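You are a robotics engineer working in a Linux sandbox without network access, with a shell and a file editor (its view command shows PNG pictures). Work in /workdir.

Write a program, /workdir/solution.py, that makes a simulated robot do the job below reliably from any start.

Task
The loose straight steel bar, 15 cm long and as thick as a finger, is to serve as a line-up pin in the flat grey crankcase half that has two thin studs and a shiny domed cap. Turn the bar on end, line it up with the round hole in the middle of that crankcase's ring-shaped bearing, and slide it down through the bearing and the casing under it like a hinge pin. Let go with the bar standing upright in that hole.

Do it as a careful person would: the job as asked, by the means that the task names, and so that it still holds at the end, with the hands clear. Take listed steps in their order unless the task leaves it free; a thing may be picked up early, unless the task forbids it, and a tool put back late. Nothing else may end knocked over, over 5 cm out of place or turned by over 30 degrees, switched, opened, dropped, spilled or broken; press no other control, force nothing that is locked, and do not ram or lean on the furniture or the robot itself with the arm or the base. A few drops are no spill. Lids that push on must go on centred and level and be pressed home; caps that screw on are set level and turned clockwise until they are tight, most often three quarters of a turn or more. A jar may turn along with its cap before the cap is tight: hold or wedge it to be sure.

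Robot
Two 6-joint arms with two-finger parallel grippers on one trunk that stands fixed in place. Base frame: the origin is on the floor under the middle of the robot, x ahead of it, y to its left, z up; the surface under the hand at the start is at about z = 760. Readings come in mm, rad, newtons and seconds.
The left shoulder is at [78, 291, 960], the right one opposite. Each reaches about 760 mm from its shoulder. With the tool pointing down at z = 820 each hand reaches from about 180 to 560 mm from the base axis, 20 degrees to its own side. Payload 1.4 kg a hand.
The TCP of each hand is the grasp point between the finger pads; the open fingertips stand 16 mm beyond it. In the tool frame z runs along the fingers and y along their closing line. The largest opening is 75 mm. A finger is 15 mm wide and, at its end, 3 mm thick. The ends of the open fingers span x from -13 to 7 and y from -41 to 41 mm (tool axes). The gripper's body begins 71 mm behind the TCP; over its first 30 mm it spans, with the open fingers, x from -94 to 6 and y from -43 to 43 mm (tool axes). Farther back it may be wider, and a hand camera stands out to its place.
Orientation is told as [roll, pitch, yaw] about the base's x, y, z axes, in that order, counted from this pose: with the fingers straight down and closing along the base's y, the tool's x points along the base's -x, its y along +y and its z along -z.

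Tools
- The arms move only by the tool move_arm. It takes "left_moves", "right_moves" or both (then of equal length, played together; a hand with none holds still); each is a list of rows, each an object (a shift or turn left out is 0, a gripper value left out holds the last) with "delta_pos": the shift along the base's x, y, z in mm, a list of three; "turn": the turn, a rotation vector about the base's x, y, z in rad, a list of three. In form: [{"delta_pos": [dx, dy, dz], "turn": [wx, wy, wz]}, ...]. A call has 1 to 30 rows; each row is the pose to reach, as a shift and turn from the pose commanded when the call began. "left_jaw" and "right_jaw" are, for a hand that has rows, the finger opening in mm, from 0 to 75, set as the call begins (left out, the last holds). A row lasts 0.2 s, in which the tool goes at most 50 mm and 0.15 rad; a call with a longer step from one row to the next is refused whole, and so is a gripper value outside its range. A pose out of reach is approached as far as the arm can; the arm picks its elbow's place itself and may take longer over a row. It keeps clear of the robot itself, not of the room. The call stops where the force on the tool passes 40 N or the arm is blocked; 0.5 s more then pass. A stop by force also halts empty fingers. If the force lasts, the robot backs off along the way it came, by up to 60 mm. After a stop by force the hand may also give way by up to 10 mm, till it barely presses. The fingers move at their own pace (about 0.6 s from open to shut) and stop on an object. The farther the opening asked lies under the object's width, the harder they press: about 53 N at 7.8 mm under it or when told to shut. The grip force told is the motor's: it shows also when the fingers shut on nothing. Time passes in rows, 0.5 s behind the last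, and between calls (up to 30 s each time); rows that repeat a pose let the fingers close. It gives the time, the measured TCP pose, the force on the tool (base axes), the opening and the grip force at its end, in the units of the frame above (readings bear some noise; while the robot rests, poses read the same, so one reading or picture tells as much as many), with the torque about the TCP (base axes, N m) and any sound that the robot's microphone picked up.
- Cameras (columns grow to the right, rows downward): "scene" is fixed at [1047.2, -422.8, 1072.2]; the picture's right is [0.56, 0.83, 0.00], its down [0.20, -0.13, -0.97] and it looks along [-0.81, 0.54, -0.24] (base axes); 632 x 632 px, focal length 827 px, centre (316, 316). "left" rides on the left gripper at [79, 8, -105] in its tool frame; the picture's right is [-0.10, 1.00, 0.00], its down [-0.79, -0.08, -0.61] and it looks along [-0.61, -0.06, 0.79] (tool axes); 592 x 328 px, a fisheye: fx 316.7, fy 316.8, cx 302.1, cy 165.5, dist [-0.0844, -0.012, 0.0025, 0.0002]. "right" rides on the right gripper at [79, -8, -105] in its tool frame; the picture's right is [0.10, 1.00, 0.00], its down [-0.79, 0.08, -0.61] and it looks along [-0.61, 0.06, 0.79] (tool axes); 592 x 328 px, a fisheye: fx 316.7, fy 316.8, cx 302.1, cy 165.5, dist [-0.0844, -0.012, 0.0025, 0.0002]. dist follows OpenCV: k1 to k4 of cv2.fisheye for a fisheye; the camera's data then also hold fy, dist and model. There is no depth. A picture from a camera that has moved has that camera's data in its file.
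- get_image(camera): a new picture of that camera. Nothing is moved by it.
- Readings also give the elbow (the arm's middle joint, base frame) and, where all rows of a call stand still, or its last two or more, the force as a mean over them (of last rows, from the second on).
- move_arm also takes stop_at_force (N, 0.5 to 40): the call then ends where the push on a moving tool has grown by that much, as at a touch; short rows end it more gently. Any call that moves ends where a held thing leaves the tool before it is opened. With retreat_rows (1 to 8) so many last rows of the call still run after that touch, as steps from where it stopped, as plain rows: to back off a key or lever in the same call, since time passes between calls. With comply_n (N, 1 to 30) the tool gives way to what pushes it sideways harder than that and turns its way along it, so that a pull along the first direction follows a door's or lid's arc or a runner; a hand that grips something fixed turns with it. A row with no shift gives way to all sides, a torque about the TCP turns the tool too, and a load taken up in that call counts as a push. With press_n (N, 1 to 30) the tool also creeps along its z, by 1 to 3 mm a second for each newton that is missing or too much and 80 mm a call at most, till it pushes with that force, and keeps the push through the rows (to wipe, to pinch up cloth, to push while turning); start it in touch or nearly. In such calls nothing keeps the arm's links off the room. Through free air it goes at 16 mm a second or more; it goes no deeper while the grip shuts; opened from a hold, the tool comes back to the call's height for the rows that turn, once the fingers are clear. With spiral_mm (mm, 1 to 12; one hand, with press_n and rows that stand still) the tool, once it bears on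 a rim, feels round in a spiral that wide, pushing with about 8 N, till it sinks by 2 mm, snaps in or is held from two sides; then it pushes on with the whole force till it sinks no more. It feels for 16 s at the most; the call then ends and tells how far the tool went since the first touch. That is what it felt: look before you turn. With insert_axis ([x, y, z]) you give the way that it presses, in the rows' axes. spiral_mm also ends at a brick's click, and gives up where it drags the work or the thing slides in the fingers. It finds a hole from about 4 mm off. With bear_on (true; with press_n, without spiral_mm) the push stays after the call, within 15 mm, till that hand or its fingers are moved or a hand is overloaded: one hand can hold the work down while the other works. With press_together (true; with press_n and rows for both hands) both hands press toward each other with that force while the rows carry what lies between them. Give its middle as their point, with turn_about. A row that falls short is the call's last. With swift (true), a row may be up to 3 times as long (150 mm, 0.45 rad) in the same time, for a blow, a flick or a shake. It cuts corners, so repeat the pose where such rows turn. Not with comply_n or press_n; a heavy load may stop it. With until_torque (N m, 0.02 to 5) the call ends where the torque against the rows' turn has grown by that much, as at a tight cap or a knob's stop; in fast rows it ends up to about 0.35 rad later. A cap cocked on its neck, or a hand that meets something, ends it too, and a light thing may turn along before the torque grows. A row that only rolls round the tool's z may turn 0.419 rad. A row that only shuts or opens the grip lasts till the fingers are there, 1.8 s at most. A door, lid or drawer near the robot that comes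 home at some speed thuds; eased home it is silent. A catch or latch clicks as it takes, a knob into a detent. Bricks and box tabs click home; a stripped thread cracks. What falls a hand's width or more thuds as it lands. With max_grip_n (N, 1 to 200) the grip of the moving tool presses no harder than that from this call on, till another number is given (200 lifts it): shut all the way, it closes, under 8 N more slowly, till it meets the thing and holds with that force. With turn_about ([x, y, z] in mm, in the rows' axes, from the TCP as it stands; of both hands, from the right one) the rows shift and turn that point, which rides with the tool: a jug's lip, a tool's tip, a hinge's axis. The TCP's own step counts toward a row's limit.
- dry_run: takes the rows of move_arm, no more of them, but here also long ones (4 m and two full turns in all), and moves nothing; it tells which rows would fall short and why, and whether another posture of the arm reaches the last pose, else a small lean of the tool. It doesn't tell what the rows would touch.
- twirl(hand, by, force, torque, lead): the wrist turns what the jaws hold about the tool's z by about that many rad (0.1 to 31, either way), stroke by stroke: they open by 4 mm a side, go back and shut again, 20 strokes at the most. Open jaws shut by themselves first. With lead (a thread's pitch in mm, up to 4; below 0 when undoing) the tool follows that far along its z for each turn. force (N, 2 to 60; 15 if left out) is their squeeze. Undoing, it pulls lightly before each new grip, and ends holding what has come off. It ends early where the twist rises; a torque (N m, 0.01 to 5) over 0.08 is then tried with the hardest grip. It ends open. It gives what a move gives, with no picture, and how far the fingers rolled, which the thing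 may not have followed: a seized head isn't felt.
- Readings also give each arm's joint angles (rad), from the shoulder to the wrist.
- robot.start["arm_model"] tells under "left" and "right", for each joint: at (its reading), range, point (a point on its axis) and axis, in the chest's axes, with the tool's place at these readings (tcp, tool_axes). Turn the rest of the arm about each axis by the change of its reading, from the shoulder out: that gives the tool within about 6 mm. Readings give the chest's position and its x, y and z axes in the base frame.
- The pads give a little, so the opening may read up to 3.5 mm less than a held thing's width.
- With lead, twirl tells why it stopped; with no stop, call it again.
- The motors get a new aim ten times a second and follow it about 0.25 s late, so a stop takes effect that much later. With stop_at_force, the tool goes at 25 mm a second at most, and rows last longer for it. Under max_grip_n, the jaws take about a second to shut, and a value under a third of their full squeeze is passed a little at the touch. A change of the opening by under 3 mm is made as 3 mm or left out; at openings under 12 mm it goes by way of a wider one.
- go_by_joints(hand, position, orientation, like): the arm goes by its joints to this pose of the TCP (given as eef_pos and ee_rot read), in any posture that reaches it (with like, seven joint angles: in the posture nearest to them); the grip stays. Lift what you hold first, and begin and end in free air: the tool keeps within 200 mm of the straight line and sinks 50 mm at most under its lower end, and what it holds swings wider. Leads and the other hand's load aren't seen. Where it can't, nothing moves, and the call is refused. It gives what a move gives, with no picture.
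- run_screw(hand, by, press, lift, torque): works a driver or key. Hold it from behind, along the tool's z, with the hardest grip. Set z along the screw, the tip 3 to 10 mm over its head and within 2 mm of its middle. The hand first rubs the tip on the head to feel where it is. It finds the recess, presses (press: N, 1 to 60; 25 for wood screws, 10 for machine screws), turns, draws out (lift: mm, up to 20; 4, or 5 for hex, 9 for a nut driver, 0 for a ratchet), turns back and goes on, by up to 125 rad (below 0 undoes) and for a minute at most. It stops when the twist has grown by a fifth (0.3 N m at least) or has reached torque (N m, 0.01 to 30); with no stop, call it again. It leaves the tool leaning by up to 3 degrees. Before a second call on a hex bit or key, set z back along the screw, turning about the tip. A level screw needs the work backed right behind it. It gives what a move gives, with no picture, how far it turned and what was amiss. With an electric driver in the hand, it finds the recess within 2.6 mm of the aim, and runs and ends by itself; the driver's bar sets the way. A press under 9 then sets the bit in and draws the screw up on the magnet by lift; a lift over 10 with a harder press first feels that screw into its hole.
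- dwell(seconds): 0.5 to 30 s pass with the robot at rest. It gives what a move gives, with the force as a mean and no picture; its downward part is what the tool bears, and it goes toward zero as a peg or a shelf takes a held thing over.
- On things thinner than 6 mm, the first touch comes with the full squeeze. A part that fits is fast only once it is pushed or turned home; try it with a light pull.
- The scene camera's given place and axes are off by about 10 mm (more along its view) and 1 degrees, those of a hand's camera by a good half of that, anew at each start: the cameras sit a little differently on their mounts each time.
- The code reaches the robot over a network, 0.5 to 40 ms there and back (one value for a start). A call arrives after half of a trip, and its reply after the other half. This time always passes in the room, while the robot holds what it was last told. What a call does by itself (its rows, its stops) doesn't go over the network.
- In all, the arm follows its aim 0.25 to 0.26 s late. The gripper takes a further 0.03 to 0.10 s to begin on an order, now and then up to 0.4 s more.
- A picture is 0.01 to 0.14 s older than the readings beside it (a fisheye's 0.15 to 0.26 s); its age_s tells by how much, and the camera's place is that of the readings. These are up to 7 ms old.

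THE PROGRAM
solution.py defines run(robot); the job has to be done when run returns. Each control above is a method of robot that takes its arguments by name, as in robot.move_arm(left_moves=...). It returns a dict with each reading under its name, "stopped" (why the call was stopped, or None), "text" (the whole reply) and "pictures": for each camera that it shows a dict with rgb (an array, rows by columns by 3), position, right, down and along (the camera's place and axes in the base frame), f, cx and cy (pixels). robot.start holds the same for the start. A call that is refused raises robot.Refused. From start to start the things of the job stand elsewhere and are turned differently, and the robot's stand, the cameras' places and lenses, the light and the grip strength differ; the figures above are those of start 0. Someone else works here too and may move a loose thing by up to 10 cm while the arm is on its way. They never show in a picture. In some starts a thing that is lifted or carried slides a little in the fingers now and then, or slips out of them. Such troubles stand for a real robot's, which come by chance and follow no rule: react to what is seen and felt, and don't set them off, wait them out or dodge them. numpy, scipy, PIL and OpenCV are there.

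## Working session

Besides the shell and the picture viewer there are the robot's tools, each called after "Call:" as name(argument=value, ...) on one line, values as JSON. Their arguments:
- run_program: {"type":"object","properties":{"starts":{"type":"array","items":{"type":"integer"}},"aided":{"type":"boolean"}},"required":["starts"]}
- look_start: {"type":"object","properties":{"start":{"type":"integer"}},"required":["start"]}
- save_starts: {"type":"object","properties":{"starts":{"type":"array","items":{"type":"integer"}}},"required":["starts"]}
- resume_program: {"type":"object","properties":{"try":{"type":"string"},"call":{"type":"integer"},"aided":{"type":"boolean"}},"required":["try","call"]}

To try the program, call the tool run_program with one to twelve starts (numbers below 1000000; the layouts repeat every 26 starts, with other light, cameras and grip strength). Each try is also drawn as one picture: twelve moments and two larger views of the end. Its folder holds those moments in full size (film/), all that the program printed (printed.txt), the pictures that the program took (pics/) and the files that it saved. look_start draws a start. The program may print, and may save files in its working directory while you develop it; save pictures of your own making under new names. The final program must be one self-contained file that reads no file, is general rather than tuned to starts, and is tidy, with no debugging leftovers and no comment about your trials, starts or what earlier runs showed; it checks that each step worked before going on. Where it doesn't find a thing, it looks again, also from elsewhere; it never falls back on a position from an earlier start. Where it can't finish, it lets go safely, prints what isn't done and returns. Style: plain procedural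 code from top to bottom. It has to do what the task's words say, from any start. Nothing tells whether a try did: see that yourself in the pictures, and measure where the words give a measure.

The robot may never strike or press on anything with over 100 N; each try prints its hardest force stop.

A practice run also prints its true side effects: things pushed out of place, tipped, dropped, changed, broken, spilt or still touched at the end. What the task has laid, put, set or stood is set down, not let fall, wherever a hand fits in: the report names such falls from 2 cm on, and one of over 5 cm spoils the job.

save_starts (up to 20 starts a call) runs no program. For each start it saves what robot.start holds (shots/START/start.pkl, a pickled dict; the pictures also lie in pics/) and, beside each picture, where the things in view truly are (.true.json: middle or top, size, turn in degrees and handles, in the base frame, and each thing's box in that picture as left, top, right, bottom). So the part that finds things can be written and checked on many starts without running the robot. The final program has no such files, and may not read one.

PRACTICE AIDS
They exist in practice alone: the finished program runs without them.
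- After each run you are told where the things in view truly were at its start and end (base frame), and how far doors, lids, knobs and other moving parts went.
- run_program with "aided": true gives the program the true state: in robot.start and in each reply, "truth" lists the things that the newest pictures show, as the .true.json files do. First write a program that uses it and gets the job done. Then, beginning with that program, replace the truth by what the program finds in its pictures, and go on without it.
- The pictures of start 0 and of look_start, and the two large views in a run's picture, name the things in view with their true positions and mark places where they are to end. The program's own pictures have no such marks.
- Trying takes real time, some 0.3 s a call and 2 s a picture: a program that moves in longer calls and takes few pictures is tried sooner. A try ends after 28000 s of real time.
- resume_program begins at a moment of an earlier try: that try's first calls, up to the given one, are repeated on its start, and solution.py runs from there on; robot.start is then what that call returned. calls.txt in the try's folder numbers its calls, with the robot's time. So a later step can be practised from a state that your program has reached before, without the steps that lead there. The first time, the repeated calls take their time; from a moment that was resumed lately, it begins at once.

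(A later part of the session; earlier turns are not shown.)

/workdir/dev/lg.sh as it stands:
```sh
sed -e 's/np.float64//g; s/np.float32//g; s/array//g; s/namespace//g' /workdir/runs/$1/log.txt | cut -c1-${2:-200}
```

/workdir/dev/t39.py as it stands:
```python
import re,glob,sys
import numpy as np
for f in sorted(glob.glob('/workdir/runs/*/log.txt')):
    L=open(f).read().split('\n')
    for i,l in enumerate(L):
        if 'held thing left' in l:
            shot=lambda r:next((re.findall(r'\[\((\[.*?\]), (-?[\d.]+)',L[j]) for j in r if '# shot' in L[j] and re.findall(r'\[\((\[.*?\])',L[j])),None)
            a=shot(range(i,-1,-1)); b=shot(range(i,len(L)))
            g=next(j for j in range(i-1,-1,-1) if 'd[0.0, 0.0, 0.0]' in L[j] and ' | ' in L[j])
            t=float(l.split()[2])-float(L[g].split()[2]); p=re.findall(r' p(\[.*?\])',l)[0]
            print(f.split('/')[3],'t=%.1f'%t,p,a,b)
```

Call:
run_program(starts=[116,117,118,119,120,121,122,123,124,125,126,127], aided=true)

```text
start 116: the program ran to its end; ended at 112 s after 64 calls; force stops 0; side effects: none; picture: runs/021_start116/film.png
truly, at the start (base frame, mm): extension bar middle [349.0, 73.0, 769.0], turned 65.0 degrees; stator seat on the outer side of the flywheel side top [657.0, -57.0, 777.0], turned -90.0 degrees; domed hub cap middle [652.0, -162.0, 798.0], turned -90.0 degrees; flywheel side crankcase middle [630.0, -100.0, 789.0], turned -90.0 degrees; steel strap middle [727.0, -169.0, 819.0], turned -45.0 degrees
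truly, at the end (base frame, mm): extension bar middle [657.0, -58.0, 835.0], turned 154.0 degrees; stator seat on the outer side of the flywheel side top [657.0, -57.0, 777.0], turned -90.0 degrees; spark plug middle [400.0, 700.0, 810.0], turned -70.0 degrees; cylinder head middle [400.0, 700.0, 782.0], turned -70.0 degrees; domed hub cap middle [652.0, -162.0, 798.0], turned -90.0 degrees; gear cluster middle [680.0, 200.0, 805.0], turned -90.0 degrees
truly, parts that move: selector wheel turns from -36 (shut) to 36 (open) degrees: 0 at the start, 0 to 0 on the way, 0 at the end; roller lever turns from 0 (shut) to 18 (open) degrees: 0.1 at the start, 0.1 to 0.1 on the way, 0.1 at the end
Over the bore: 23.5 mm off its middle, leaning 6.0 degrees.
Over the bore: 1.9 mm off its middle, leaning 0.5 degrees.
Let go: 4.9 mm off the bore's middle, leaning 1.9 degrees.
Done: the bar stands upright in the bore.
cpu 11 t 111.8 pics 13

start 117: the program ran to its end; ended at 152 s after 95 calls; force stops 0; side effects: none; picture: runs/021_start117/film.png
truly, at the start (base frame, mm): extension bar middle [429.0, 29.0, 769.0], turned -100.0 degrees; stator seat on the outer side of the flywheel side top [657.0, -57.0, 777.0], turned -90.0 degrees; domed hub cap middle [652.0, -162.0, 798.0], turned -90.0 degrees; gear cluster middle [680.0, 200.0, 805.0], turned -90.0 degrees
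truly, at the end (base frame, mm): extension bar middle [659.0, -57.0, 835.0], turned -172.0 degrees; stator seat on the outer side of the flywheel side top [657.0, -57.0, 777.0], turned -90.0 degrees; domed hub cap middle [652.0, -162.0, 798.0], turned -90.0 degrees; gear cluster middle [680.0, 200.0, 805.0], turned -90.0 degrees
truly, parts that move: selector wheel turns from -36 (shut) to 36 (open) degrees: 0 at the start, 0 to 0 on the way, 0 at the end; roller lever turns from 0 (shut) to 18 (open) degrees: 0.1 at the start, 0.1 to 0.1 on the way, 0.1 at the end
Laying the bar so that it can be taken by its thin end.
Over the bore: 3.6 mm off its middle, leaning 7.1 degrees.
Over the bore: 3.5 mm off its middle, leaning 1.7 degrees.
Let go: 3.0 mm off the bore's middle, leaning 0.0 degrees.
Done: the bar stands upright in the bore.
cpu 15 t 151.5 pics 15

start 118: the program ran to its end; ended at 105 s after 57 calls; force stops 0; side effects: none; picture: runs/021_start118/film.png
truly, at the start (base frame, mm): extension bar middle [327.0, 249.0, 769.0], turned 40.0 degrees; stator seat on the outer side of the flywheel side top [607.0, -7.0, 777.0], turned -90.0 degrees; domed hub cap middle [602.0, -112.0, 798.0], turned -90.0 degrees; gear cluster middle [630.0, 250.0, 805.0], turned -90.0 degrees; flywheel side crankcase middle [580.0, -50.0, 789.0], turned -90.0 degrees; steel strap middle [677.0, -119.0, 819.0], turned -45.0 degrees
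truly, at the end (base frame, mm): extension bar middle [609.0, -6.0, 835.0], turned 154.0 degrees; stator seat on the outer side of the flywheel side top [607.0, -7.0, 777.0], turned -90.0 degrees; gear cluster middle [630.0, 250.0, 805.0], turned -90.0 degrees; domed hub cap middle [602.0, -112.0, 798.0], turned -90.0 degrees; spark plug middle [350.0, 750.0, 810.0], turned -70.0 degrees; cylinder head middle [350.0, 750.0, 782.0], turned -70.0 degrees
truly, parts that move: selector wheel turns from -36 (shut) to 36 (open) degrees: 0 at the start, 0 to 0 on the way, 0 at the end; lever roller turns from 0 (shut) to 360 (open) degrees: 0.1 at the start, 0.1 to 0.1 on the way, 0.1 at the end; roller lever turns from 0 (shut) to 18 (open) degrees: 0.1 at the start, 0.1 to 0.1 on the way, 0.1 at the end
Over the bore: 30.0 mm off its middle, leaning 8.4 degrees.
Over the bore: 2.7 mm off its middle, leaning 0.7 degrees.
Let go: 2.2 mm off the bore's middle, leaning 0.0 degrees.
Done: the bar stands upright in the bore.
cpu 11 t 104.6 pics 12

start 119: the program ran to its end; ended at 334 s after 163 calls; force stops 0; side effects: extension bar on the floor; picture: runs/021_start119/film.png
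truly, at the start (base frame, mm): extension bar middle [417.0, 72.0, 769.0], turned -166.0 degrees; stator seat on the outer side of the flywheel side top [707.0, -107.0, 777.0], turned -90.0 degrees; spark plug middle [450.0, 650.0, 810.0], turned -70.0 degrees; cylinder head middle [450.0, 650.0, 782.0], turned -70.0 degrees
truly, at the end (base frame, mm): extension bar middle [351.0, -128.0, 7.0], turned -56.0 degrees; stator seat on the outer side of the flywheel side top [707.0, -107.0, 777.0], turned -90.0 degrees; spark plug middle [450.0, 650.0, 810.0], turned -70.0 degrees; cylinder head middle [450.0, 650.0, 782.0], turned -70.0 degrees
truly, parts that move: selector wheel turns from -36 (shut) to 36 (open) degrees: 0 at the start, 0 to 0 on the way, 0 at the end; roller lever turns from 0 (shut) to 18 (open) degrees: 0.1 at the start, 0.1 to 0.1 on the way, 0.1 at the end
! 23 37.8 stopped in row 6 (left hand): the held thing left the tool;  
The bar has slipped out; looking for it again.
Laying the bar so that it can be taken by its thin end.
! 81 130.4 stopped in row 5 (right hand): the held thing left the tool; 
The bar has slipped out; looking for it again.
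! 83 134.4  ['heard: thud, thud']
Not done: the bar wasn't found on the bench.
cpu 59 t 333.6 pics 44

start 120: the program ran to its end; ended at 152 s after 91 calls; force stops 0; side effects: none; picture: runs/021_start120/film.png
truly, at the start (base frame, mm): extension bar middle [351.0, 155.0, 769.0], turned 148.0 degrees; stator seat on the outer side of the flywheel side top [657.0, -57.0, 777.0], turned -90.0 degrees; domed hub cap middle [652.0, -162.0, 798.0], turned -90.0 degrees; flywheel side crankcase middle [630.0, -100.0, 789.0], turned -90.0 degrees; gear cluster middle [680.0, 200.0, 805.0], turned -90.0 degrees; steel strap middle [727.0, -169.0, 819.0], turned -45.0 degrees
truly, at the end (base frame, mm): extension bar middle [657.0, -60.0, 835.0], turned 158.0 degrees; domed hub cap middle [652.0, -162.0, 798.0], turned -90.0 degrees; gear cluster middle [680.0, 200.0, 805.0], turned -90.0 degrees
truly, parts that move: selector wheel turns from -36 (shut) to 36 (open) degrees: 0 at the start, 0 to 0 on the way, 0 at the end; roller lever turns from 0 (shut) to 18 (open) degrees: 0.1 at the start, 0.1 to 0.1 on the way, 0.1 at the end
Laying the bar so that it can be taken by its thin end.
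Over the bore: 17.1 mm off its middle, leaning 2.0 degrees.
Over the bore: 4.5 mm off its middle, leaning 1.5 degrees.
Let go: 3.2 mm off the bore's middle, leaning 1.2 degrees.
Done: the bar stands upright in the bore.
cpu 14 t 152.5 pics 15

start 121: the program ran to its end; ended at 152 s after 88 calls; force stops 0; side effects: none; picture: runs/021_start121/film.png
truly, at the start (base frame, mm): extension bar middle [538.0, 271.0, 769.0], turned 129.0 degrees; stator seat on the outer side of the flywheel side top [707.0, -7.0, 777.0], turned -90.0 degrees
truly, at the end (base frame, mm): extension bar middle [708.0, -6.0, 835.0], turned 163.0 degrees
truly, parts that move: roller lever turns from 0 (shut) to 18 (open) degrees: 0.1 at the start, 0.1 to 0.1 on the way, 0.1 at the end; selector wheel turns from -36 (shut) to 36 (open) degrees: 0 at the start, 0 to 0 on the way, 0 at the end
Laying the bar so that it can be taken by its thin end.
Over the bore: 18.3 mm off its middle, leaning 3.1 degrees.
Over the bore: 1.2 mm off its middle, leaning 0.7 degrees.
Let go: 2.0 mm off the bore's middle, leaning 0.0 degrees.
Done: the bar stands upright in the bore.
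cpu 14 t 152.0 pics 15

start 122: the program ran to its end; ended at 360 s after 166 calls; force stops 0; side effects: none; picture: runs/021_start122/film.png
truly, at the start (base frame, mm): extension bar middle [428.0, 59.0, 769.0], turned 134.0 degrees; stator seat on the outer side of the flywheel side top [707.0, -107.0, 777.0], turned -90.0 degrees; spark plug middle [450.0, 650.0, 810.0], turned -70.0 degrees; cylinder head middle [450.0, 650.0, 782.0], turned -70.0 degrees; domed hub cap middle [702.0, -212.0, 798.0], turned -90.0 degrees
truly, at the end (base frame, mm): extension bar middle [711.0, -109.0, 835.0], turned -73.0 degrees; stator seat on the outer side of the flywheel side top [707.0, -107.0, 777.0], turned -90.0 degrees; spark plug middle [450.0, 650.0, 810.0], turned -70.0 degrees; cylinder head middle [450.0, 650.0, 782.0], turned -70.0 degrees
truly, parts that move: selector wheel turns from -36 (shut) to 36 (open) degrees: 0 at the start, 0 to 0 on the way, 0 at the end; roller lever turns from 0 (shut) to 18 (open) degrees: 0.1 at the start, 0.1 to 0.1 on the way, 0.1 at the end; lever roller turns from 0 (shut) to 360 (open) degrees: 0.1 at the start, 0.1 to 0.1 on the way, 0.1 at the end
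The bar couldn't be picked up there; looking for it again.
The bar couldn't be picked up there; looking for it again.
The bar couldn't be picked up there; looking for it again.
The bar couldn't be picked up there; looking for it again.
The bar couldn't be picked up there; looking for it again.
Laying the bar so that it can be taken by its thin end.
The bar couldn't be picked up there; looking for it again.
Over the bore: 5.8 mm off its middle, leaning 4.7 degrees.
Over the bore: 3.1 mm off its middle, leaning 0.5 degrees.
Let go: 3.3 mm off the bore's middle, leaning 0.0 degrees.
Done: the bar stands upright in the bore.
cpu 34 t 360.0 pics 35

start 123: the program ran to its end; ended at 238 s after 131 calls; force stops 0; side effects: none; picture: runs/021_start123/film.png
truly, at the start (base frame, mm): extension bar middle [305.0, 31.0, 769.0], turned 13.0 degrees; stator seat on the outer side of the flywheel side top [607.0, -107.0, 777.0], turned -90.0 degrees; domed hub cap middle [602.0, -212.0, 798.0], turned -90.0 degrees; flywheel side crankcase middle [580.0, -150.0, 789.0], turned -90.0 degrees; steel strap middle [677.0, -219.0, 819.0], turned -45.0 degrees; gear cluster middle [630.0, 150.0, 805.0], turned -90.0 degrees
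truly, at the end (base frame, mm): extension bar middle [610.0, -105.0, 835.0], turned 61.0 degrees; spark plug middle [350.0, 650.0, 810.0], turned -70.0 degrees; cylinder head middle [350.0, 650.0, 782.0], turned -70.0 degrees; domed hub cap middle [602.0, -212.0, 798.0], turned -90.0 degrees; gear cluster middle [630.0, 150.0, 805.0], turned -90.0 degrees; steel strap middle [677.0, -219.0, 819.0], turned -45.0 degrees; flywheel side crankcase middle [580.0, -150.0, 789.0], turned -90.0 degrees
truly, parts that move: selector wheel turns from -36 (shut) to 36 (open) degrees: 0 at the start, 0 to 0 on the way, 0 at the end; roller lever turns from 0 (shut) to 18 (open) degrees: 0.1 at the start, 0.1 to 0.1 on the way, 0.1 at the end
The bar couldn't be picked up there; looking for it again.
Laying the bar so that it can be taken by its thin end.
! 67 114.5 stopped in row 11 (left hand): the held thing left the tool; 
The bar has slipped out; looking for it again.
Over the bore: 12.2 mm off its middle, leaning 3.9 degrees.
Over the bore: 1.1 mm off its middle, leaning 0.2 degrees.
Let go: 3.0 mm off the bore's middle, leaning 1.6 degrees.
Done: the bar stands upright in the bore.
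cpu 22 t 238.3 pics 23

start 124: the program ran to its end; ended at 210 s after 111 calls; force stops 0; side effects: none; picture: runs/021_start124/film.png
truly, at the start (base frame, mm): extension bar middle [276.0, 89.0, 769.0], turned -98.0 degrees; stator seat on the outer side of the flywheel side top [607.0, -57.0, 777.0], turned -90.0 degrees; gear cluster middle [630.0, 200.0, 805.0], turned -90.0 degrees; domed hub cap middle [602.0, -162.0, 798.0], turned -90.0 degrees; flywheel side crankcase middle [580.0, -100.0, 789.0], turned -90.0 degrees; steel strap middle [677.0, -169.0, 819.0], turned -45.0 degrees
truly, at the end (base frame, mm): extension bar middle [608.0, -59.0, 835.0], turned 153.0 degrees; domed hub cap middle [602.0, -162.0, 798.0], turned -90.0 degrees; gear cluster middle [630.0, 200.0, 805.0], turned -90.0 degrees; steel strap middle [677.0, -169.0, 819.0], turned -45.0 degrees
truly, parts that move: selector wheel turns from -36 (shut) to 36 (open) degrees: 0 at the start, 0 to 0 on the way, 0 at the end; roller lever turns from 0 (shut) to 18 (open) degrees: 0.1 at the start, 0.1 to 0.1 on the way, 0.1 at the end
The bar has slid too far in the fingers.
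The bar couldn't be set into the bore; putting it back to begin again.
Over the bore: 37.0 mm off its middle, leaning 3.9 degrees.
Over the bore: 5.3 mm off its middle, leaning 0.3 degrees.
Let go: 5.3 mm off the bore's middle, leaning 1.3 degrees.
Done: the bar stands upright in the bore.
cpu 18 t 209.7 pics 20

start 125: the program ran to its end; ended at 156 s after 88 calls; force stops 0; side effects: none; picture: runs/021_start125/film.png
truly, at the start (base frame, mm): extension bar middle [516.0, 152.0, 769.0], turned -168.0 degrees; stator seat on the outer side of the flywheel side top [657.0, -57.0, 777.0], turned -90.0 degrees; gear cluster middle [680.0, 200.0, 805.0], turned -90.0 degrees
truly, at the end (base frame, mm): extension bar middle [660.0, -56.0, 835.0], turned 145.0 degrees; stator seat on the outer side of the flywheel side top [657.0, -57.0, 777.0], turned -90.0 degrees; spark plug middle [400.0, 700.0, 810.0], turned -70.0 degrees; cylinder head middle [400.0, 700.0, 782.0], turned -70.0 degrees; domed hub cap middle [652.0, -162.0, 798.0], turned -90.0 degrees; gear cluster middle [680.0, 200.0, 805.0], turned -90.0 degrees
truly, parts that move: roller lever turns from 0 (shut) to 18 (open) degrees: 0.1 at the start, 0.1 to 0.1 on the way, 0.1 at the end; selector wheel turns from -36 (shut) to 36 (open) degrees: 0 at the start, 0 to 0 on the way, 0 at the end; lever roller turns from 0 (shut) to 360 (open) degrees: 0.1 at the start, 0.1 to 0.1 on the way, 0.1 at the end
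Laying the bar so that it can be taken by its thin end.
Over the bore: 15.3 mm off its middle, leaning 6.3 degrees.
Over the bore: 0.7 mm off its middle, leaning 0.1 degrees.
Let go: 4.9 mm off the bore's middle, leaning 0.7 degrees.
Done: the bar stands upright in the bore.
cpu 14 t 155.7 pics 15

start 126: the program ran to its end; ended at 106 s after 58 calls; force stops 0; side effects: none; picture: runs/021_start126/film.png
truly, at the start (base frame, mm): extension bar middle [370.0, -50.0, 769.0], turned 106.0 degrees; stator seat on the outer side of the flywheel side top [607.0, -57.0, 777.0], turned -90.0 degrees; domed hub cap middle [602.0, -162.0, 798.0], turned -90.0 degrees; flywheel side crankcase middle [580.0, -100.0, 789.0], turned -90.0 degrees; steel strap middle [677.0, -169.0, 819.0], turned -45.0 degrees; gear cluster middle [630.0, 200.0, 805.0], turned -90.0 degrees
truly, at the end (base frame, mm): extension bar middle [609.0, -58.0, 835.0], turned -149.0 degrees; stator seat on the outer side of the flywheel side top [607.0, -57.0, 777.0], turned -90.0 degrees; domed hub cap middle [602.0, -162.0, 798.0], turned -90.0 degrees; gear cluster middle [630.0, 200.0, 805.0], turned -90.0 degrees; steel strap middle [677.0, -169.0, 819.0], turned -45.0 degrees
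truly, parts that move: selector wheel turns from -36 (shut) to 36 (open) degrees: 0 at the start, 0 to 0 on the way, 0 at the end; roller lever turns from 0 (shut) to 18 (open) degrees: 0.1 at the start, 0.1 to 0.1 on the way, 0.1 at the end; lever roller turns from 0 (shut) to 360 (open) degrees: 0.1 at the start, 0.1 to 0.1 on the way, 0.1 at the end
Over the bore: 15.1 mm off its middle, leaning 4.1 degrees.
Over the bore: 1.9 mm off its middle, leaning 0.7 degrees.
Let go: 3.2 mm off the bore's middle, leaning 1.2 degrees.
Done: the bar stands upright in the bore.
cpu 11 t 106.1 pics 12

start 127: the program ran to its end; ended at 157 s after 93 calls; force stops 0; side effects: none; picture: runs/021_start127/film.png
truly, at the start (base frame, mm): extension bar middle [577.0, 166.0, 769.0], turned 24.0 degrees; stator seat on the outer side of the flywheel side top [707.0, -7.0, 777.0], turned -90.0 degrees; spark plug middle [450.0, 750.0, 810.0], turned -70.0 degrees; cylinder head middle [450.0, 750.0, 782.0], turned -70.0 degrees; domed hub cap middle [702.0, -112.0, 798.0], turned -90.0 degrees
truly, at the end (base frame, mm): extension bar middle [710.0, -5.0, 835.0], turned 57.0 degrees; stator seat on the outer side of the flywheel side top [707.0, -7.0, 777.0], turned -90.0 degrees
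truly, parts that move: roller lever turns from 0 (shut) to 18 (open) degrees: 0.1 at the start, 0.1 to 0.1 on the way, 0.1 at the end; selector wheel turns from -36 (shut) to 36 (open) degrees: 0 at the start, 0 to 0 on the way, 0 at the end
Laying the bar so that it can be taken by its thin end.
Over the bore: 7.1 mm off its middle, leaning 4.3 degrees.
Over the bore: 1.8 mm off its middle, leaning 0.2 degrees.
Let go: 2.7 mm off the bore's middle, leaning 0.0 degrees.
Done: the bar stands upright in the bore.
cpu 14 t 156.6 pics 16
```

```bash
cd /workdir/dev; sh lg.sh 021_start119 165 | grep -v "^look" | awk '/held thing left/{c++} {a[NR]=$0} /held thing left/&&c==2{n=NR} END{for(i=n-28;i<=n+8;i++)print a[i]}'
```

```text
  | 58 93.8 r 14 d[-152.3, -201.8, -85.7] 60.5 p[295.7, -345.8, 948.9] F[3.7, -0.1, 1.0] w0.0 38.8  
  | 59 99.2 l 24 d[216.6, -351.0, -25.9] 62.5 p[503.9, 0.7, 926.0] F[-4.3, 2.7, -0.4] w0.0 38.4  
  # shot 9 left ['look_at', 'confirm_bar', 'find_bar'] [([451.0, -16.0, 769.0], 140.0, 0, [760.0, 779.0])]
close [((3.04), (0.22), ([447.95, -23.71]), (139.0)), ((0.6), (0.01), ([499.2 ,   7.41]), (-0.0))]
(hand='right', station=120.0, facing=1, slant=(0.3490658503988659), tip=0, opening=55.0, merit=(0.25)) None
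  | 61 105.5 l 24 d[-216.6, 351.0, 25.9] 62.5 p[293.7, 350.2, 948.7] F[2.6, -0.7, 0.0] w0.0 38.7  
  | 62 112.0 r 30 d[121.1, 358.3, -52.2] 150.9 p[413.6, 10.7, 901.1] F[-3.0, -6.3, -0.3] w55.0 0.1  
  | 63 113.6 r 5 d[0.0, 0.0, -65.0] 0.0 p[415.9, 15.2, 840.8] F[0.4, 1.0, 1.5] w55.0 0.1  
  | 64 114.5 r 2 d[-4.8, -6.9, -8.0] 0.0 p[408.7, 5.5, 821.1] F[3.3, 2.7, -0.9] w55.0 0.0  
  # shot 10 right ['track_bar', 'hover', 'stand_bar'] [([451.0, -16.0, 769.0], 140.0, 0, [760.0, 779.0])]
track ((1.81), (0.87), [[15.0, 6.0], [15.0, 6.0]])
  | 66 115.8 r 3 d[19.6, 12.6, 8.0] 0.0 p[427.0, 20.6, 836.1] F[-4.5, -5.2, 1.3] w55.0 0.1  
  | 67 116.8 r 2 d[-1.0, -6.7, -3.3] 0.0 p[424.8, 12.5, 824.7] F[2.7, 4.7, -0.4] w55.0 0.1  
  # shot 11 right ['track_bar', 'hover', 'stand_bar'] [([451.0, -16.0, 769.0], 140.0, 0, [760.0, 779.0])]
track ((1.55), (1.05), [[6.0, -6.0], [6.0, -6.0]])
  | 69 117.9 r 2 d[7.5, -4.3, -16.9] 1.0 p[432.9, 8.6, 811.5] F[1.6, 2.5, -0.3] w55.0 0.0  
  | 70 118.9 r 2 d[-0.6, -0.4, -3.7] 0.0 p[433.6, 9.7, 810.6] F[0.9, 2.5, 0.8] w55.0 0.1  
  | 71 119.8 r 2 d[-1.3, -1.5, -2.8] 0.0 p[431.9, 7.5, 805.7] F[1.9, 2.2, 0.5] w55.0 0.1  
  | 72 120.7 r 2 d[0.2, 0.4, -14.0] 0.0 p[433.5, 10.7, 798.3] F[0.9, 1.5, 1.8] w55.0 0.0  
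  | 73 121.5 r 1 d[-0.7, -1.5, -7.5] 0.0 p[432.4, 7.7, 790.5] F[-1.3, -0.9, 1.3] w55.0 0.0  
  | 74 122.2 r 1 d[-0.1, 0.3, -4.0] 0.0 p[433.0, 7.4, 787.2] F[-1.1, -0.1, 2.0] w55.0 0.0  
  | 75 122.9 r 1 d[-0.4, 0.5, -4.0] 0.0 p[432.3, 8.0, 783.7] F[2.9, 3.7, 0.7] w55.0 0.1  
  | 76 123.7 r 1 d[0.0, 0.1, -4.0] 0.0 p[432.8, 7.4, 779.4] F[-0.1, 0.3, 1.5] w55.0 0.1  
  | 77 124.4 r 1 d[-0.3, 0.5, -4.0] 0.0 p[432.9, 7.5, 778.8] F[-0.7, -1.4, 3.4] w55.0 0.1  
  | 78 125.1 r 1 d[0.0, 0.0, -5.0] 0.0 p[432.8, 7.6, 778.4] F[-3.3, -2.2, 4.9] w55.2 0.0  
  | 79 127.0 r 5 d[0.0, 0.0, 0.0] 0.0 p[430.5, 4.1, 777.8] F[-4.3, -4.6, 4.7] w10.3 51.1  
  | 80 128.8 r 6 d[0.0, 0.0, 50.0] 0.0 p[429.0, 1.3, 804.0] F[3.4, 4.9, -5.1] w10.3 50.9  
watch left [128.01  78.01] [52.   43.93] [67.6  83.02] 1.63 [[-36.0, 136.0, 16.0, 110.0], [-13.0, 89.0, -62.0, 101.0]]
  | 81 130.4 r 5 d[2.0, 0.0, 46.2] 0.0 p[430.6, 2.2, 850.6] F[-0.4, -0.4, -1.7] w0.0 39.1 stopped in row 5 (right hand): the held thing left the tool; the commanded 
>> The bar has slipped out; looking for it again.
  | 82 131.8 r 4 d[0.0, 0.0, 49.4] 0.0 p[429.9, 1.5, 891.8] F[-1.0, 0.0, -0.5] w0.0 39.9  
  | 83 134.4 r 10 d[-77.9, -152.1, 120.9] 20.9 p[353.7, -147.2, 1020.0] F[1.2, 3.8, 0.0] w0.0 39.6  ['heard: thud, thud']
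  # shot 12 right ['look_at', 'find_bar', 'stand_bar'] [([351.0, -128.0, 7.0], -56.0, 90, [-4.0, 19.0])]
far right [447.95 -23.71] [((0.24), (0.01), ([519.38,   0.15])), ((0.08), (0.0), ([505.42, -76.6 ]))]
  | 85 137.8 r 6 d[-69.1, -53.2, 2.8] 7.5 p[288.1, -202.5, 1024.5] F[2.0, 1.7, 1.7] w0.0 39.0  
  # shot 13 right ['look_at', 'find_bar', 'stand_bar'] [([351.0, -128.0, 7.0], -56.0, 90, [-4.0, 19.0])]
far right [344.98 -62.42] [((0.9), (0.03), ([ 425.11, -191.31])), ((0.54), (0.0), ([348.29, 110.08]))]
```

```bash
cd /workdir/dev; sh lg.sh 021_start122 175 | grep "^case\|^close\|^track\|^>>\|^(hand\|track_bar" | cut -c1-175 | head -50
```

```text
case 0.71 (bore=([ 708.55, -104.33,  760.  ]), yaw=(0.01148589731566299))
close [((3.08), (0.3), ([420.84,  37.6 ]), (133.0)), ((0.3), (0.01), ([562.48, -19.29]), (178.0))]
(hand='right', station=120.0, facing=1, slant=(0.3490658503988659), tip=0.12, opening=55.0, merit=(0.17246323620746762)) None
  # shot 4 right ['track_bar', 'hover', 'stand_bar'] [([428.0, 59.0, 769.0], 134.0, 0, [760.0, 779.0])]
track ((0.83), (0.69), [[23.0, 13.0], [23.0, 13.0]])
>> The bar couldn't be picked up there; looking for it again.
close [((3.07), (0.31), ([420.94,  36.76]), (133.0)), ((0.18), (0.01), ([557.51, -18.7 ]), (178.0))]
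(hand='right', station=66.0, facing=1, slant=0, tip=0, opening=55.0, merit=0.45000000000000007) [[ 465.52  -26.14  767.5 ] [ 491.57 -173.86  767.5 ]]
  # shot 7 right ['track_bar', 'hover', 'stand_bar'] [([428.0, 59.0, 769.0], 134.0, 0, [760.0, 779.0])]
track ((2.33), (0.87), [[-3.0, 48.0], [-4.0, 47.0]])
>> The bar couldn't be picked up there; looking for it again.
close [((3.06), (0.33), ([421.21,  36.86]), (133.0)), ((0.63), (0.01), ([377.95,  -7.25]), (-2.0))]
(hand='right', station=66.0, facing=-1, slant=0, tip=0, opening=55.0, merit=0.45000000000000007) [[ 465.52  -26.14  767.5 ] [ 491.57 -173.86  767.5 ]]
  # shot 10 right ['track_bar', 'hover', 'stand_bar'] [([428.0, 59.0, 769.0], 134.0, 0, [760.0, 779.0])]
track ((2.02), (1.04), [[21.0, 28.0], [21.0, 28.0]])
>> The bar couldn't be picked up there; looking for it again.
close [((3.08), (0.31), ([421.2 ,  37.07]), (133.0)), ((0.84), (0.04), ([377.16,  -6.49]), (178.0))]
(hand='right', station=45, facing=1, slant=0, tip=0, opening=55.0, merit=0.3975000000000001) [[ 465.52  -26.14  767.5 ] [ 491.57 -173.86  767.5 ]]
  # shot 13 right ['track_bar', 'hover', 'stand_bar'] [([428.0, 59.0, 769.0], 134.0, 0, [760.0, 779.0])]
track ((-1.52), (0.68), [[-3.0, 45.0], [-3.0, 45.0]])
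>> The bar couldn't be picked up there; looking for it again.
close [((3.03), (0.31), ([420.44,  37.4 ]), (133.0)), ((0.16), (0.0), ([557.84, -18.64]), (178.0))]
(hand='right', station=45, facing=-1, slant=0, tip=0, opening=55.0, merit=0.3975000000000001) [[ 465.52  -26.14  767.5 ] [ 491.57 -173.86  767.5 ]]
  # shot 16 right ['track_bar', 'hover', 'stand_bar'] [([428.0, 59.0, 769.0], 134.0, 0, [760.0, 779.0])]
track ((2.08), (0.81), [[22.0, 27.0], [21.0, 26.0]])
>> The bar couldn't be picked up there; looking for it again.
close [((3.05), (0.3), ([420.69,  36.95]), (133.0)), ((0.28), (0.0), ([562.57, -18.51]), (178.0))]
(hand='left', station=66.0, facing=-1, slant=-0.2, tip=0, opening=55.0, merit=0.42000000000000004) [[549.02  34.35 767.5 ] [408.07  85.65 767.5 ]]
  # shot 19 left ['track_bar', 'hover', 'stand_bar'] [([428.0, 59.0, 769.0], 134.0, 0, [760.0, 779.0])]
track ((2.08), (1.45), [[18.0, -6.0], [17.0, -8.0]])
  # shot 20 left ['track_bar', 'hover', 'stand_bar'] [([428.0, 59.0, 769.0], 134.0, 0, [760.0, 779.0])]
track ((2.09), (1.39), [[1.0, -2.0], [1.0, -2.0]])
>> Laying the bar so that it can be taken by its thin end.
close [((1.88), (0.01), ([471.5 ,  72.99]), (-22.0)), ((0.39), (0.01), ([549.52,   4.64]), (-2.0))]
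close [((2.67), (0.18), ([465.6 ,  69.89]), (159.0)), ((0.23), (0.01), ([489.58,   6.93]), (177.0))]
(hand='right', station=120.0, facing=1, slant=(0.3490658503988659), tip=0, opening=55.0, merit=(0.21843529015972574)) None
  # shot 24 right ['track_bar', 'hover', 'stand_bar'] [([457.0, -10.0, 767.0], 129.0, 90, [756.0, 779.0])]
track ((0.12), (0.27), [[-3.0, -13.0], [-13.0, -65.0]])
>> The bar couldn't be picked up there; looking for it again.
close [((1.83), (0.07), ([452.86,  22.07]), (129.0)), ((0.52), (0.01), ([522.02,  32.42]), (-180.0))]
(hand='right', station=120.0, facing=1, slant=(0.24434609527920614), tip=0.12, opening=55.0, merit=(0.08705633597374685)) None
  # shot 27 right ['track_bar', 'hover', 'stand_bar'] [([457.0, -10.0, 767.0], 129.0, 90, [756.0, 779.0])]
track ((2.13), (0.95), [[-7.0, -9.0], [-10.0, -12.0]])
>> Over the bore: 5.8 mm off its middle, leaning 4.7 degrees.
>> Over the bore: 3.1 mm off its middle, leaning 0.5 degrees.
>> Let go: 3.3 mm off the bore's middle, leaning 0.0 degrees.
>> Done: the bar stands upright in the bore.
```

```bash
cd /workdir/dev; sh lg.sh 021_start124 165 | grep -v "^look\|^fit" | sed -n '8,62p'
```

```text
  | 5 13.8 l 13 d[133.6, -109.6, 78.5] 62.2 p[420.2, 241.9, 1029.2] F[-1.8, 1.7, -0.5] w0.0 38.1  
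  # shot 2 left ['look_at', 'find_bar', 'stand_bar'] [([276.0, 89.0, 769.0], -98.0, 0, [760.0, 779.0])]
far left [400. 100.] [((2.95), (0.14), ([269.65,  82.25])), ((0.34), (0.0), ([459.97,  56.93]))]
  | 7 18.6 l 12 d[-125.0, -57.0, -124.2] 18.8 p[298.8, 182.2, 907.7] F[1.4, 0.4, 1.6] w0.0 38.6  
  # shot 3 left ['look_at', 'confirm_bar', 'find_bar'] [([276.0, 89.0, 769.0], -98.0, 0, [760.0, 779.0])]
close [((3.0), (0.25), ([271.14,  83.62]), (-98.0)), ((0.6), (0.05), ([318.15,  58.97]), (0.0))]
(hand='left', station=120.0, facing=1, slant=(0.24434609527920614), tip=0.12, opening=55.0, merit=(0.1705840734641021)) None
  | 9 22.9 l 14 d[-32.8, -147.1, -6.3] 69.0 p[266.1, 39.0, 900.1] F[-2.1, 5.1, -0.2] w54.7 0.1  
  | 10 24.5 l 5 d[0.0, -0.0, -65.0] 0.0 p[267.2, 36.6, 838.3] F[0.4, -0.2, 1.6] w54.7 0.1  
  | 11 25.4 l 2 d[-1.4, -0.4, -5.2] 0.0 p[266.8, 36.5, 832.5] F[0.9, 0.3, 1.3] w54.7 0.0  
  # shot 4 left ['track_bar', 'hover', 'stand_bar'] [([279.0, 24.0, 769.0], -97.0, 0, [760.0, 779.0])]
track ((2.1), (1.66), [[7.0, -3.0], [7.0, -3.0]])
  | 13 26.7 l 3 d[6.2, -2.8, -24.4] 0.8 p[269.7, 34.7, 806.7] F[-3.0, 3.8, 1.3] w54.7 0.0  
  | 14 27.6 l 2 d[3.3, -1.0, 1.4] 0.0 p[273.9, 32.2, 806.9] F[-3.1, 3.9, 0.4] w54.7 0.1  
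  | 15 28.6 l 2 d[-0.9, 1.5, 1.2] 0.0 p[273.9, 32.2, 807.0] F[0.3, -0.2, 0.2] w54.7 0.0  
  | 16 29.5 l 2 d[-0.6, 0.9, -14.0] 0.0 p[273.0, 32.8, 796.9] F[0.0, 0.2, 1.7] w54.7 0.0  
  | 17 30.3 l 1 d[-0.0, 0.5, -5.8] 0.0 p[273.4, 32.7, 790.8] F[-0.7, -0.2, 2.6] w54.7 0.0  
  | 18 31.0 l 1 d[-0.3, 0.6, -4.0] 0.0 p[272.9, 33.4, 786.9] F[-2.3, 1.0, 2.8] w54.7 0.1  
  | 19 31.7 l 1 d[0.0, 0.2, -4.0] 0.0 p[273.1, 33.1, 782.1] F[-1.2, -0.1, 3.2] w54.7 0.2  
  | 20 32.4 l 1 d[-0.1, 0.4, -4.0] 0.0 p[273.0, 33.1, 781.9] F[0.3, -1.6, 4.9] w54.7 0.1  
  | 21 33.2 l 1 d[0.0, 0.0, -5.0] 0.0 p[273.1, 32.9, 781.6] F[-1.0, -0.9, 6.0] w54.6 0.0  
  | 22 35.1 l 5 d[0.0, 0.0, 0.0] 0.0 p[280.5, 29.2, 779.3] F[0.6, -0.4, 3.6] w10.4 54.7  
  | 23 36.8 l 6 d[0.0, 0.0, 50.0] 0.0 p[271.4, 39.4, 812.7] F[0.8, 0.5, -3.1] w10.4 55.4  
watch right [-149.19  -99.19] [39. 38.] [66.68 90.89] 1.22 [[42.0, 147.0, -48.0, -112.0], [11.0, 176.0, 8.0, -110.0]]
  | 24 39.6 l 9 d[120.0, 0.0, 40.7] 2.3 p[389.4, 35.0, 859.6] F[-6.2, 5.5, -1.6] w10.4 55.4  
  | 25 46.2 l 30 d[34.6, 45.7, 122.7] 110.2 p[424.0, 82.6, 971.5] F[2.3, -2.3, -0.6] w10.4 55.0  
  | 26 46.9 l 1 d[0.0, 0.0, 0.0] 0.0 p[424.0, 82.7, 971.5] F[1.3, -2.3, 0.2] w10.4 55.0  
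  | 27 53.5 r 30 d[157.2, 191.5, -22.5] 153.7 p[448.8, -158.6, 930.1] F[1.5, 1.8, 0.5] w0.0 38.0  
  | 28 54.2 r 1 d[0.0, 0.0, 0.0] 0.0 p[448.8, -158.6, 930.0] F[1.9, 0.8, 1.0] w0.0 38.2  
  | 29 58.1 r 17 d[79.4, -66.3, -7.8] 61.0 p[525.8, -223.9, 923.1] F[-5.2, -0.9, -1.9] w0.0 38.0  
  # shot 5 right ['start_watch', 'set_in_bore', 'stand_bar'] [([429.0, 78.0, 976.0], -39.0, 87, [901.0, 1052.0])]
ref 0.82 [ 8.73 16.36 10.04] [ 1.8  -0.83 -1.24]
  | 31 62.3 r 17 d[-79.4, 66.3, 7.8] 61.0 p[447.6, -157.8, 931.2] F[0.6, -0.4, 2.4] w0.0 38.7  
  # shot 6 right ['start_watch', 'set_in_bore', 'stand_bar'] [([429.0, 78.0, 976.0], -40.0, 87, [901.0, 1052.0])]
ref 0.73 [-3.13  7.85  4.69] [ 4.62 -1.33  0.67]
  | 33 65.9 l 13 d[180.5, -107.4, 0.0] 0.0 p[603.0, -22.7, 974.7] F[-5.1, 3.5, -1.6] w10.4 55.1  
  # shot 7 right ['measure_bar', 'line_up', 'slide_in'] [([608.0, -28.0, 978.0], -41.0, 88, [903.0, 1054.0])]
  | 35 70.0 r 17 d[79.4, -66.3, -7.8] 61.0 p[525.1, -224.4, 922.5] F[-6.2, -0.8, -2.2] w0.0 38.6  
  # shot 8 right ['measure_bar', 'line_up', 'slide_in'] [([608.0, -28.0, 978.0], -41.0, 88, [903.0, 1054.0])]
tri 50 [0.09 0.11] [45 45] 45 [ 1.7  -2.82]
tri 20 [0.2  0.29] [5 4] 4 [ 1.7  -2.82]
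tri 8 [0.2  0.29] [1 1] 1 [ 1.7  -2.82]
>> The bar has slid too far in the fingers.
>> The bar couldn't be set into the bore; putting it back to begin again.
  | 37 77.1 r 26 d[-236.6, -125.1, 30.2] 133.3 p[293.3, -349.4, 948.4] F[3.5, 0.2, 1.1] w0.0 37.7  
  | 38 80.2 l 13 d[-180.5, 107.4, -5.0] 0.0 p[425.8, 82.7, 965.8] F[2.6, -1.7, -0.9] w10.4 54.9  
  | 39 86.8 l 30 d[-153.6, -48.1, -109.6] 111.3 p[273.2, 34.0, 867.9] F[-2.1, 3.9, -1.5] w10.4 55.2  
  | 40 87.5 l 1 d[0.0, 0.0, 0.0] 0.0 p[273.2, 34.0, 867.9] F[-2.2, 4.2, -1.3] w10.4 54.6  
  | 41 89.0 l 5 d[0.0, 0.0, -52.0] 0.0 p[274.8, 30.2, 818.2] F[0.5, 1.3, 0.7] w10.4 54.7  
  | 42 90.2 l 3 d[0.0, 0.0, 0.0] 0.0 p[274.8, 30.2, 818.2] F[-0.7, 1.2, 1.6] w10.4 55.0  
  | 43 91.1 l 2 d[0.0, 0.0, -14.0] 0.0 p[274.1, 31.1, 804.2] F[-0.1, 0.3, 0.8] w10.4 54.5  
  | 44 92.0 l 2 d[0.4, -0.5, -13.1] 0.0 p[274.4, 29.7, 790.9] F[0.8, -0.2, 1.6] w10.4 55.2  
  | 45 92.8 l 1 d[0.2, 0.3, -4.0] 0.0 p[274.8, 29.9, 787.0] F[1.3, -0.2, 0.8] w10.4 55.0  
  | 46 93.5 l 1 d[0.0, 0.2, -4.0] 0.0 p[275.0, 29.7, 783.1] F[-0.5, 0.2, 0.8] w10.4 54.9  
  | 47 94.2 l 1 d[-0.1, 0.3, -4.0] 0.0 p[275.0, 30.8, 779.6] F[-0.3, 0.1, 1.9] w10.4 55.0  
```

```bash
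cd /workdir/dev; sh lg.sh 021_start122 230 | grep -A3 "^track" | grep -v "^look\|^--" | head -24; python3 t39.py | tail -9; for r in 010_start28 010_start38; do sh lg.sh $r 160 | grep -A6 "held thing left" | tail -7 | cut -c1-160; done
```

```text
track ((0.83), (0.69), [[23.0, 13.0], [23.0, 13.0]])
>> The bar couldn't be picked up there; looking for it again.
  | 14 37.8 r 5 d[0.0, 0.0, 73.8] 0.0 p[385.0, 69.8, 893.9] F[3.8, 7.8, 0.1] w54.7 0.0  
track ((2.33), (0.87), [[-3.0, 48.0], [-4.0, 47.0]])
>> The bar couldn't be picked up there; looking for it again.
  | 25 71.6 r 5 d[0.0, 0.0, 71.3] 1.1 p[428.9, 30.6, 897.2] F[-0.7, -2.6, -1.2] w54.7 0.1  
track ((2.02), (1.04), [[21.0, 28.0], [21.0, 28.0]])
>> The bar couldn't be picked up there; looking for it again.
  | 36 104.1 r 5 d[0.0, 0.0, 71.4] 1.1 p[433.0, 30.6, 894.8] F[-2.3, -2.5, -1.8] w54.7 0.1  
track ((-1.52), (0.68), [[-3.0, 45.0], [-3.0, 45.0]])
>> The bar couldn't be picked up there; looking for it again.
  | 47 136.3 r 5 d[0.0, 0.0, 61.6] 1.1 p[448.0, 16.4, 893.3] F[4.1, 4.1, 0.3] w54.7 0.0  
track ((2.08), (0.81), [[22.0, 27.0], [21.0, 26.0]])
>> The bar couldn't be picked up there; looking for it again.
  | 58 168.6 r 5 d[0.0, 0.0, 73.6] 1.1 p[454.0, 18.9, 900.5] F[7.0, 5.2, 0.8] w54.7 0.1  
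track ((2.08), (1.45), [[18.0, -6.0], [17.0, -8.0]])
  | 68 191.3 l 3 d[18.9, -8.8, 7.1] 1.0 p[440.7, 26.4, 836.2] F[-5.5, 3.9, 0.3] w55.3 0.0  
  # shot 20 left ['track_bar', 'hover', 'stand_bar'] [([428.0, 59.0, 769.0], 134.0, 0, [760.0, 779.0])]
track ((2.09), (1.39), [[1.0, -2.0], [1.0, -2.0]])
  | 70 192.7 l 3 d[3.2, -2.7, -27.9] 0.8 p[444.5, 22.8, 809.1] F[-6.6, 5.3, 1.8] w55.3 0.1  
  | 71 193.6 l 2 d[-0.4, 0.5, -14.0] 0.0 p[447.5, 20.5, 798.9] F[0.6, 0.0, 2.5] w55.3 0.1  
  | 72 194.6 l 2 d[-2.2, 1.9, -7.6] 0.0 p[444.7, 22.6, 789.1] F[3.4, -2.3, 0.7] w55.3 0.0  
track ((0.12), (0.27), [[-3.0, -13.0], [-13.0, -65.0]])
>> The bar couldn't be picked up there; looking for it again.
017_start67 t=1.6 [424.5, 69.1, 807.0] [('[417.0, 72.0, 769.0]', '-166.0')] [('[406.0, 70.0, 769.0]', '-164.0')]
017_start67 t=2.1 [408.6, -71.5, 807.9] [('[405.0, -26.0, 769.0]', '-79.0')] [('[397.0, -32.0, 769.0]', '-76.0')]
017_start67 t=3.4 [402.9, -71.0, 852.3] [('[402.0, -29.0, 769.0]', '-77.0')] [('[399.0, -40.0, 769.0]', '-76.0')]
018_start71 t=3.9 [388.8, 48.3, 856.2] [('[305.0, 31.0, 769.0]', '13.0')] [('[312.0, 45.0, 767.0]', '7.0')]
018_start71 t=2.3 [344.7, 59.4, 804.1] [('[312.0, 45.0, 767.0]', '7.0')] [('[310.0, 53.0, 767.0]', '8.0')]
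020_start106 t=1.9 [423.9, 65.9, 806.5] [('[458.0, 107.0, 767.0]', '-136.0')] [('[453.0, 103.0, 767.0]', '-135.0')]
021_start119 t=1.8 [408.1, 74.6, 806.5] [('[417.0, 72.0, 769.0]', '-166.0')] [('[405.0, 74.0, 769.0]', '-166.0')]
021_start119 t=3.4 [430.6, 2.2, 850.6] [('[451.0, -16.0, 769.0]', '140.0')] [('[351.0, -128.0, 7.0]', '-56.0')]
021_start123 t=6.3 [371.4, 4.3, 892.2] [('[381.0, 19.0, 769.0]', '-140.0')] [('[388.0, -61.0, 767.0]', '-146.0')]
look left 39.824615503479755 0.46 [ 439.08  227.14 1021.55]
  | 38 59.2 l 4 d[0.0, 0.0, 45.0] 0.0 p[401.1, 86.4, 891.0] F[-0.2, 0.4, -2.2] w54.5 0.0  
  | 39 61.5 l 9 d[37.5, 141.9, 121.5] 21.0 p[439.3, 223.2, 1015.2] F[-1.7, -0.2, -2.5] w0.0 41.3  
  # shot 10 left ['look_at', 'find_bar', 'run'] [([405.0, 82.0, 766.0], -36.0, 177, [752.0, 779.0])]
--
  | 86 122.0 l 4 d[0.0, 0.0, 43.5] 0.0 p[351.0, 76.6, 852.0] F[0.5, -0.1, -2.4] w0.0 41.0 stopped in row 4 (left hand): the held thing left the tool; the comman
>> FAILED
  | 34 50.8 l 4 d[0.0, 0.0, 44.2] 0.0 p[394.0, 51.0, 851.4] F[0.7, 0.3, -2.3] w0.0 42.6 stopped in row 4 (left hand): the held thing left the tool; the commande
>> FAILED
```

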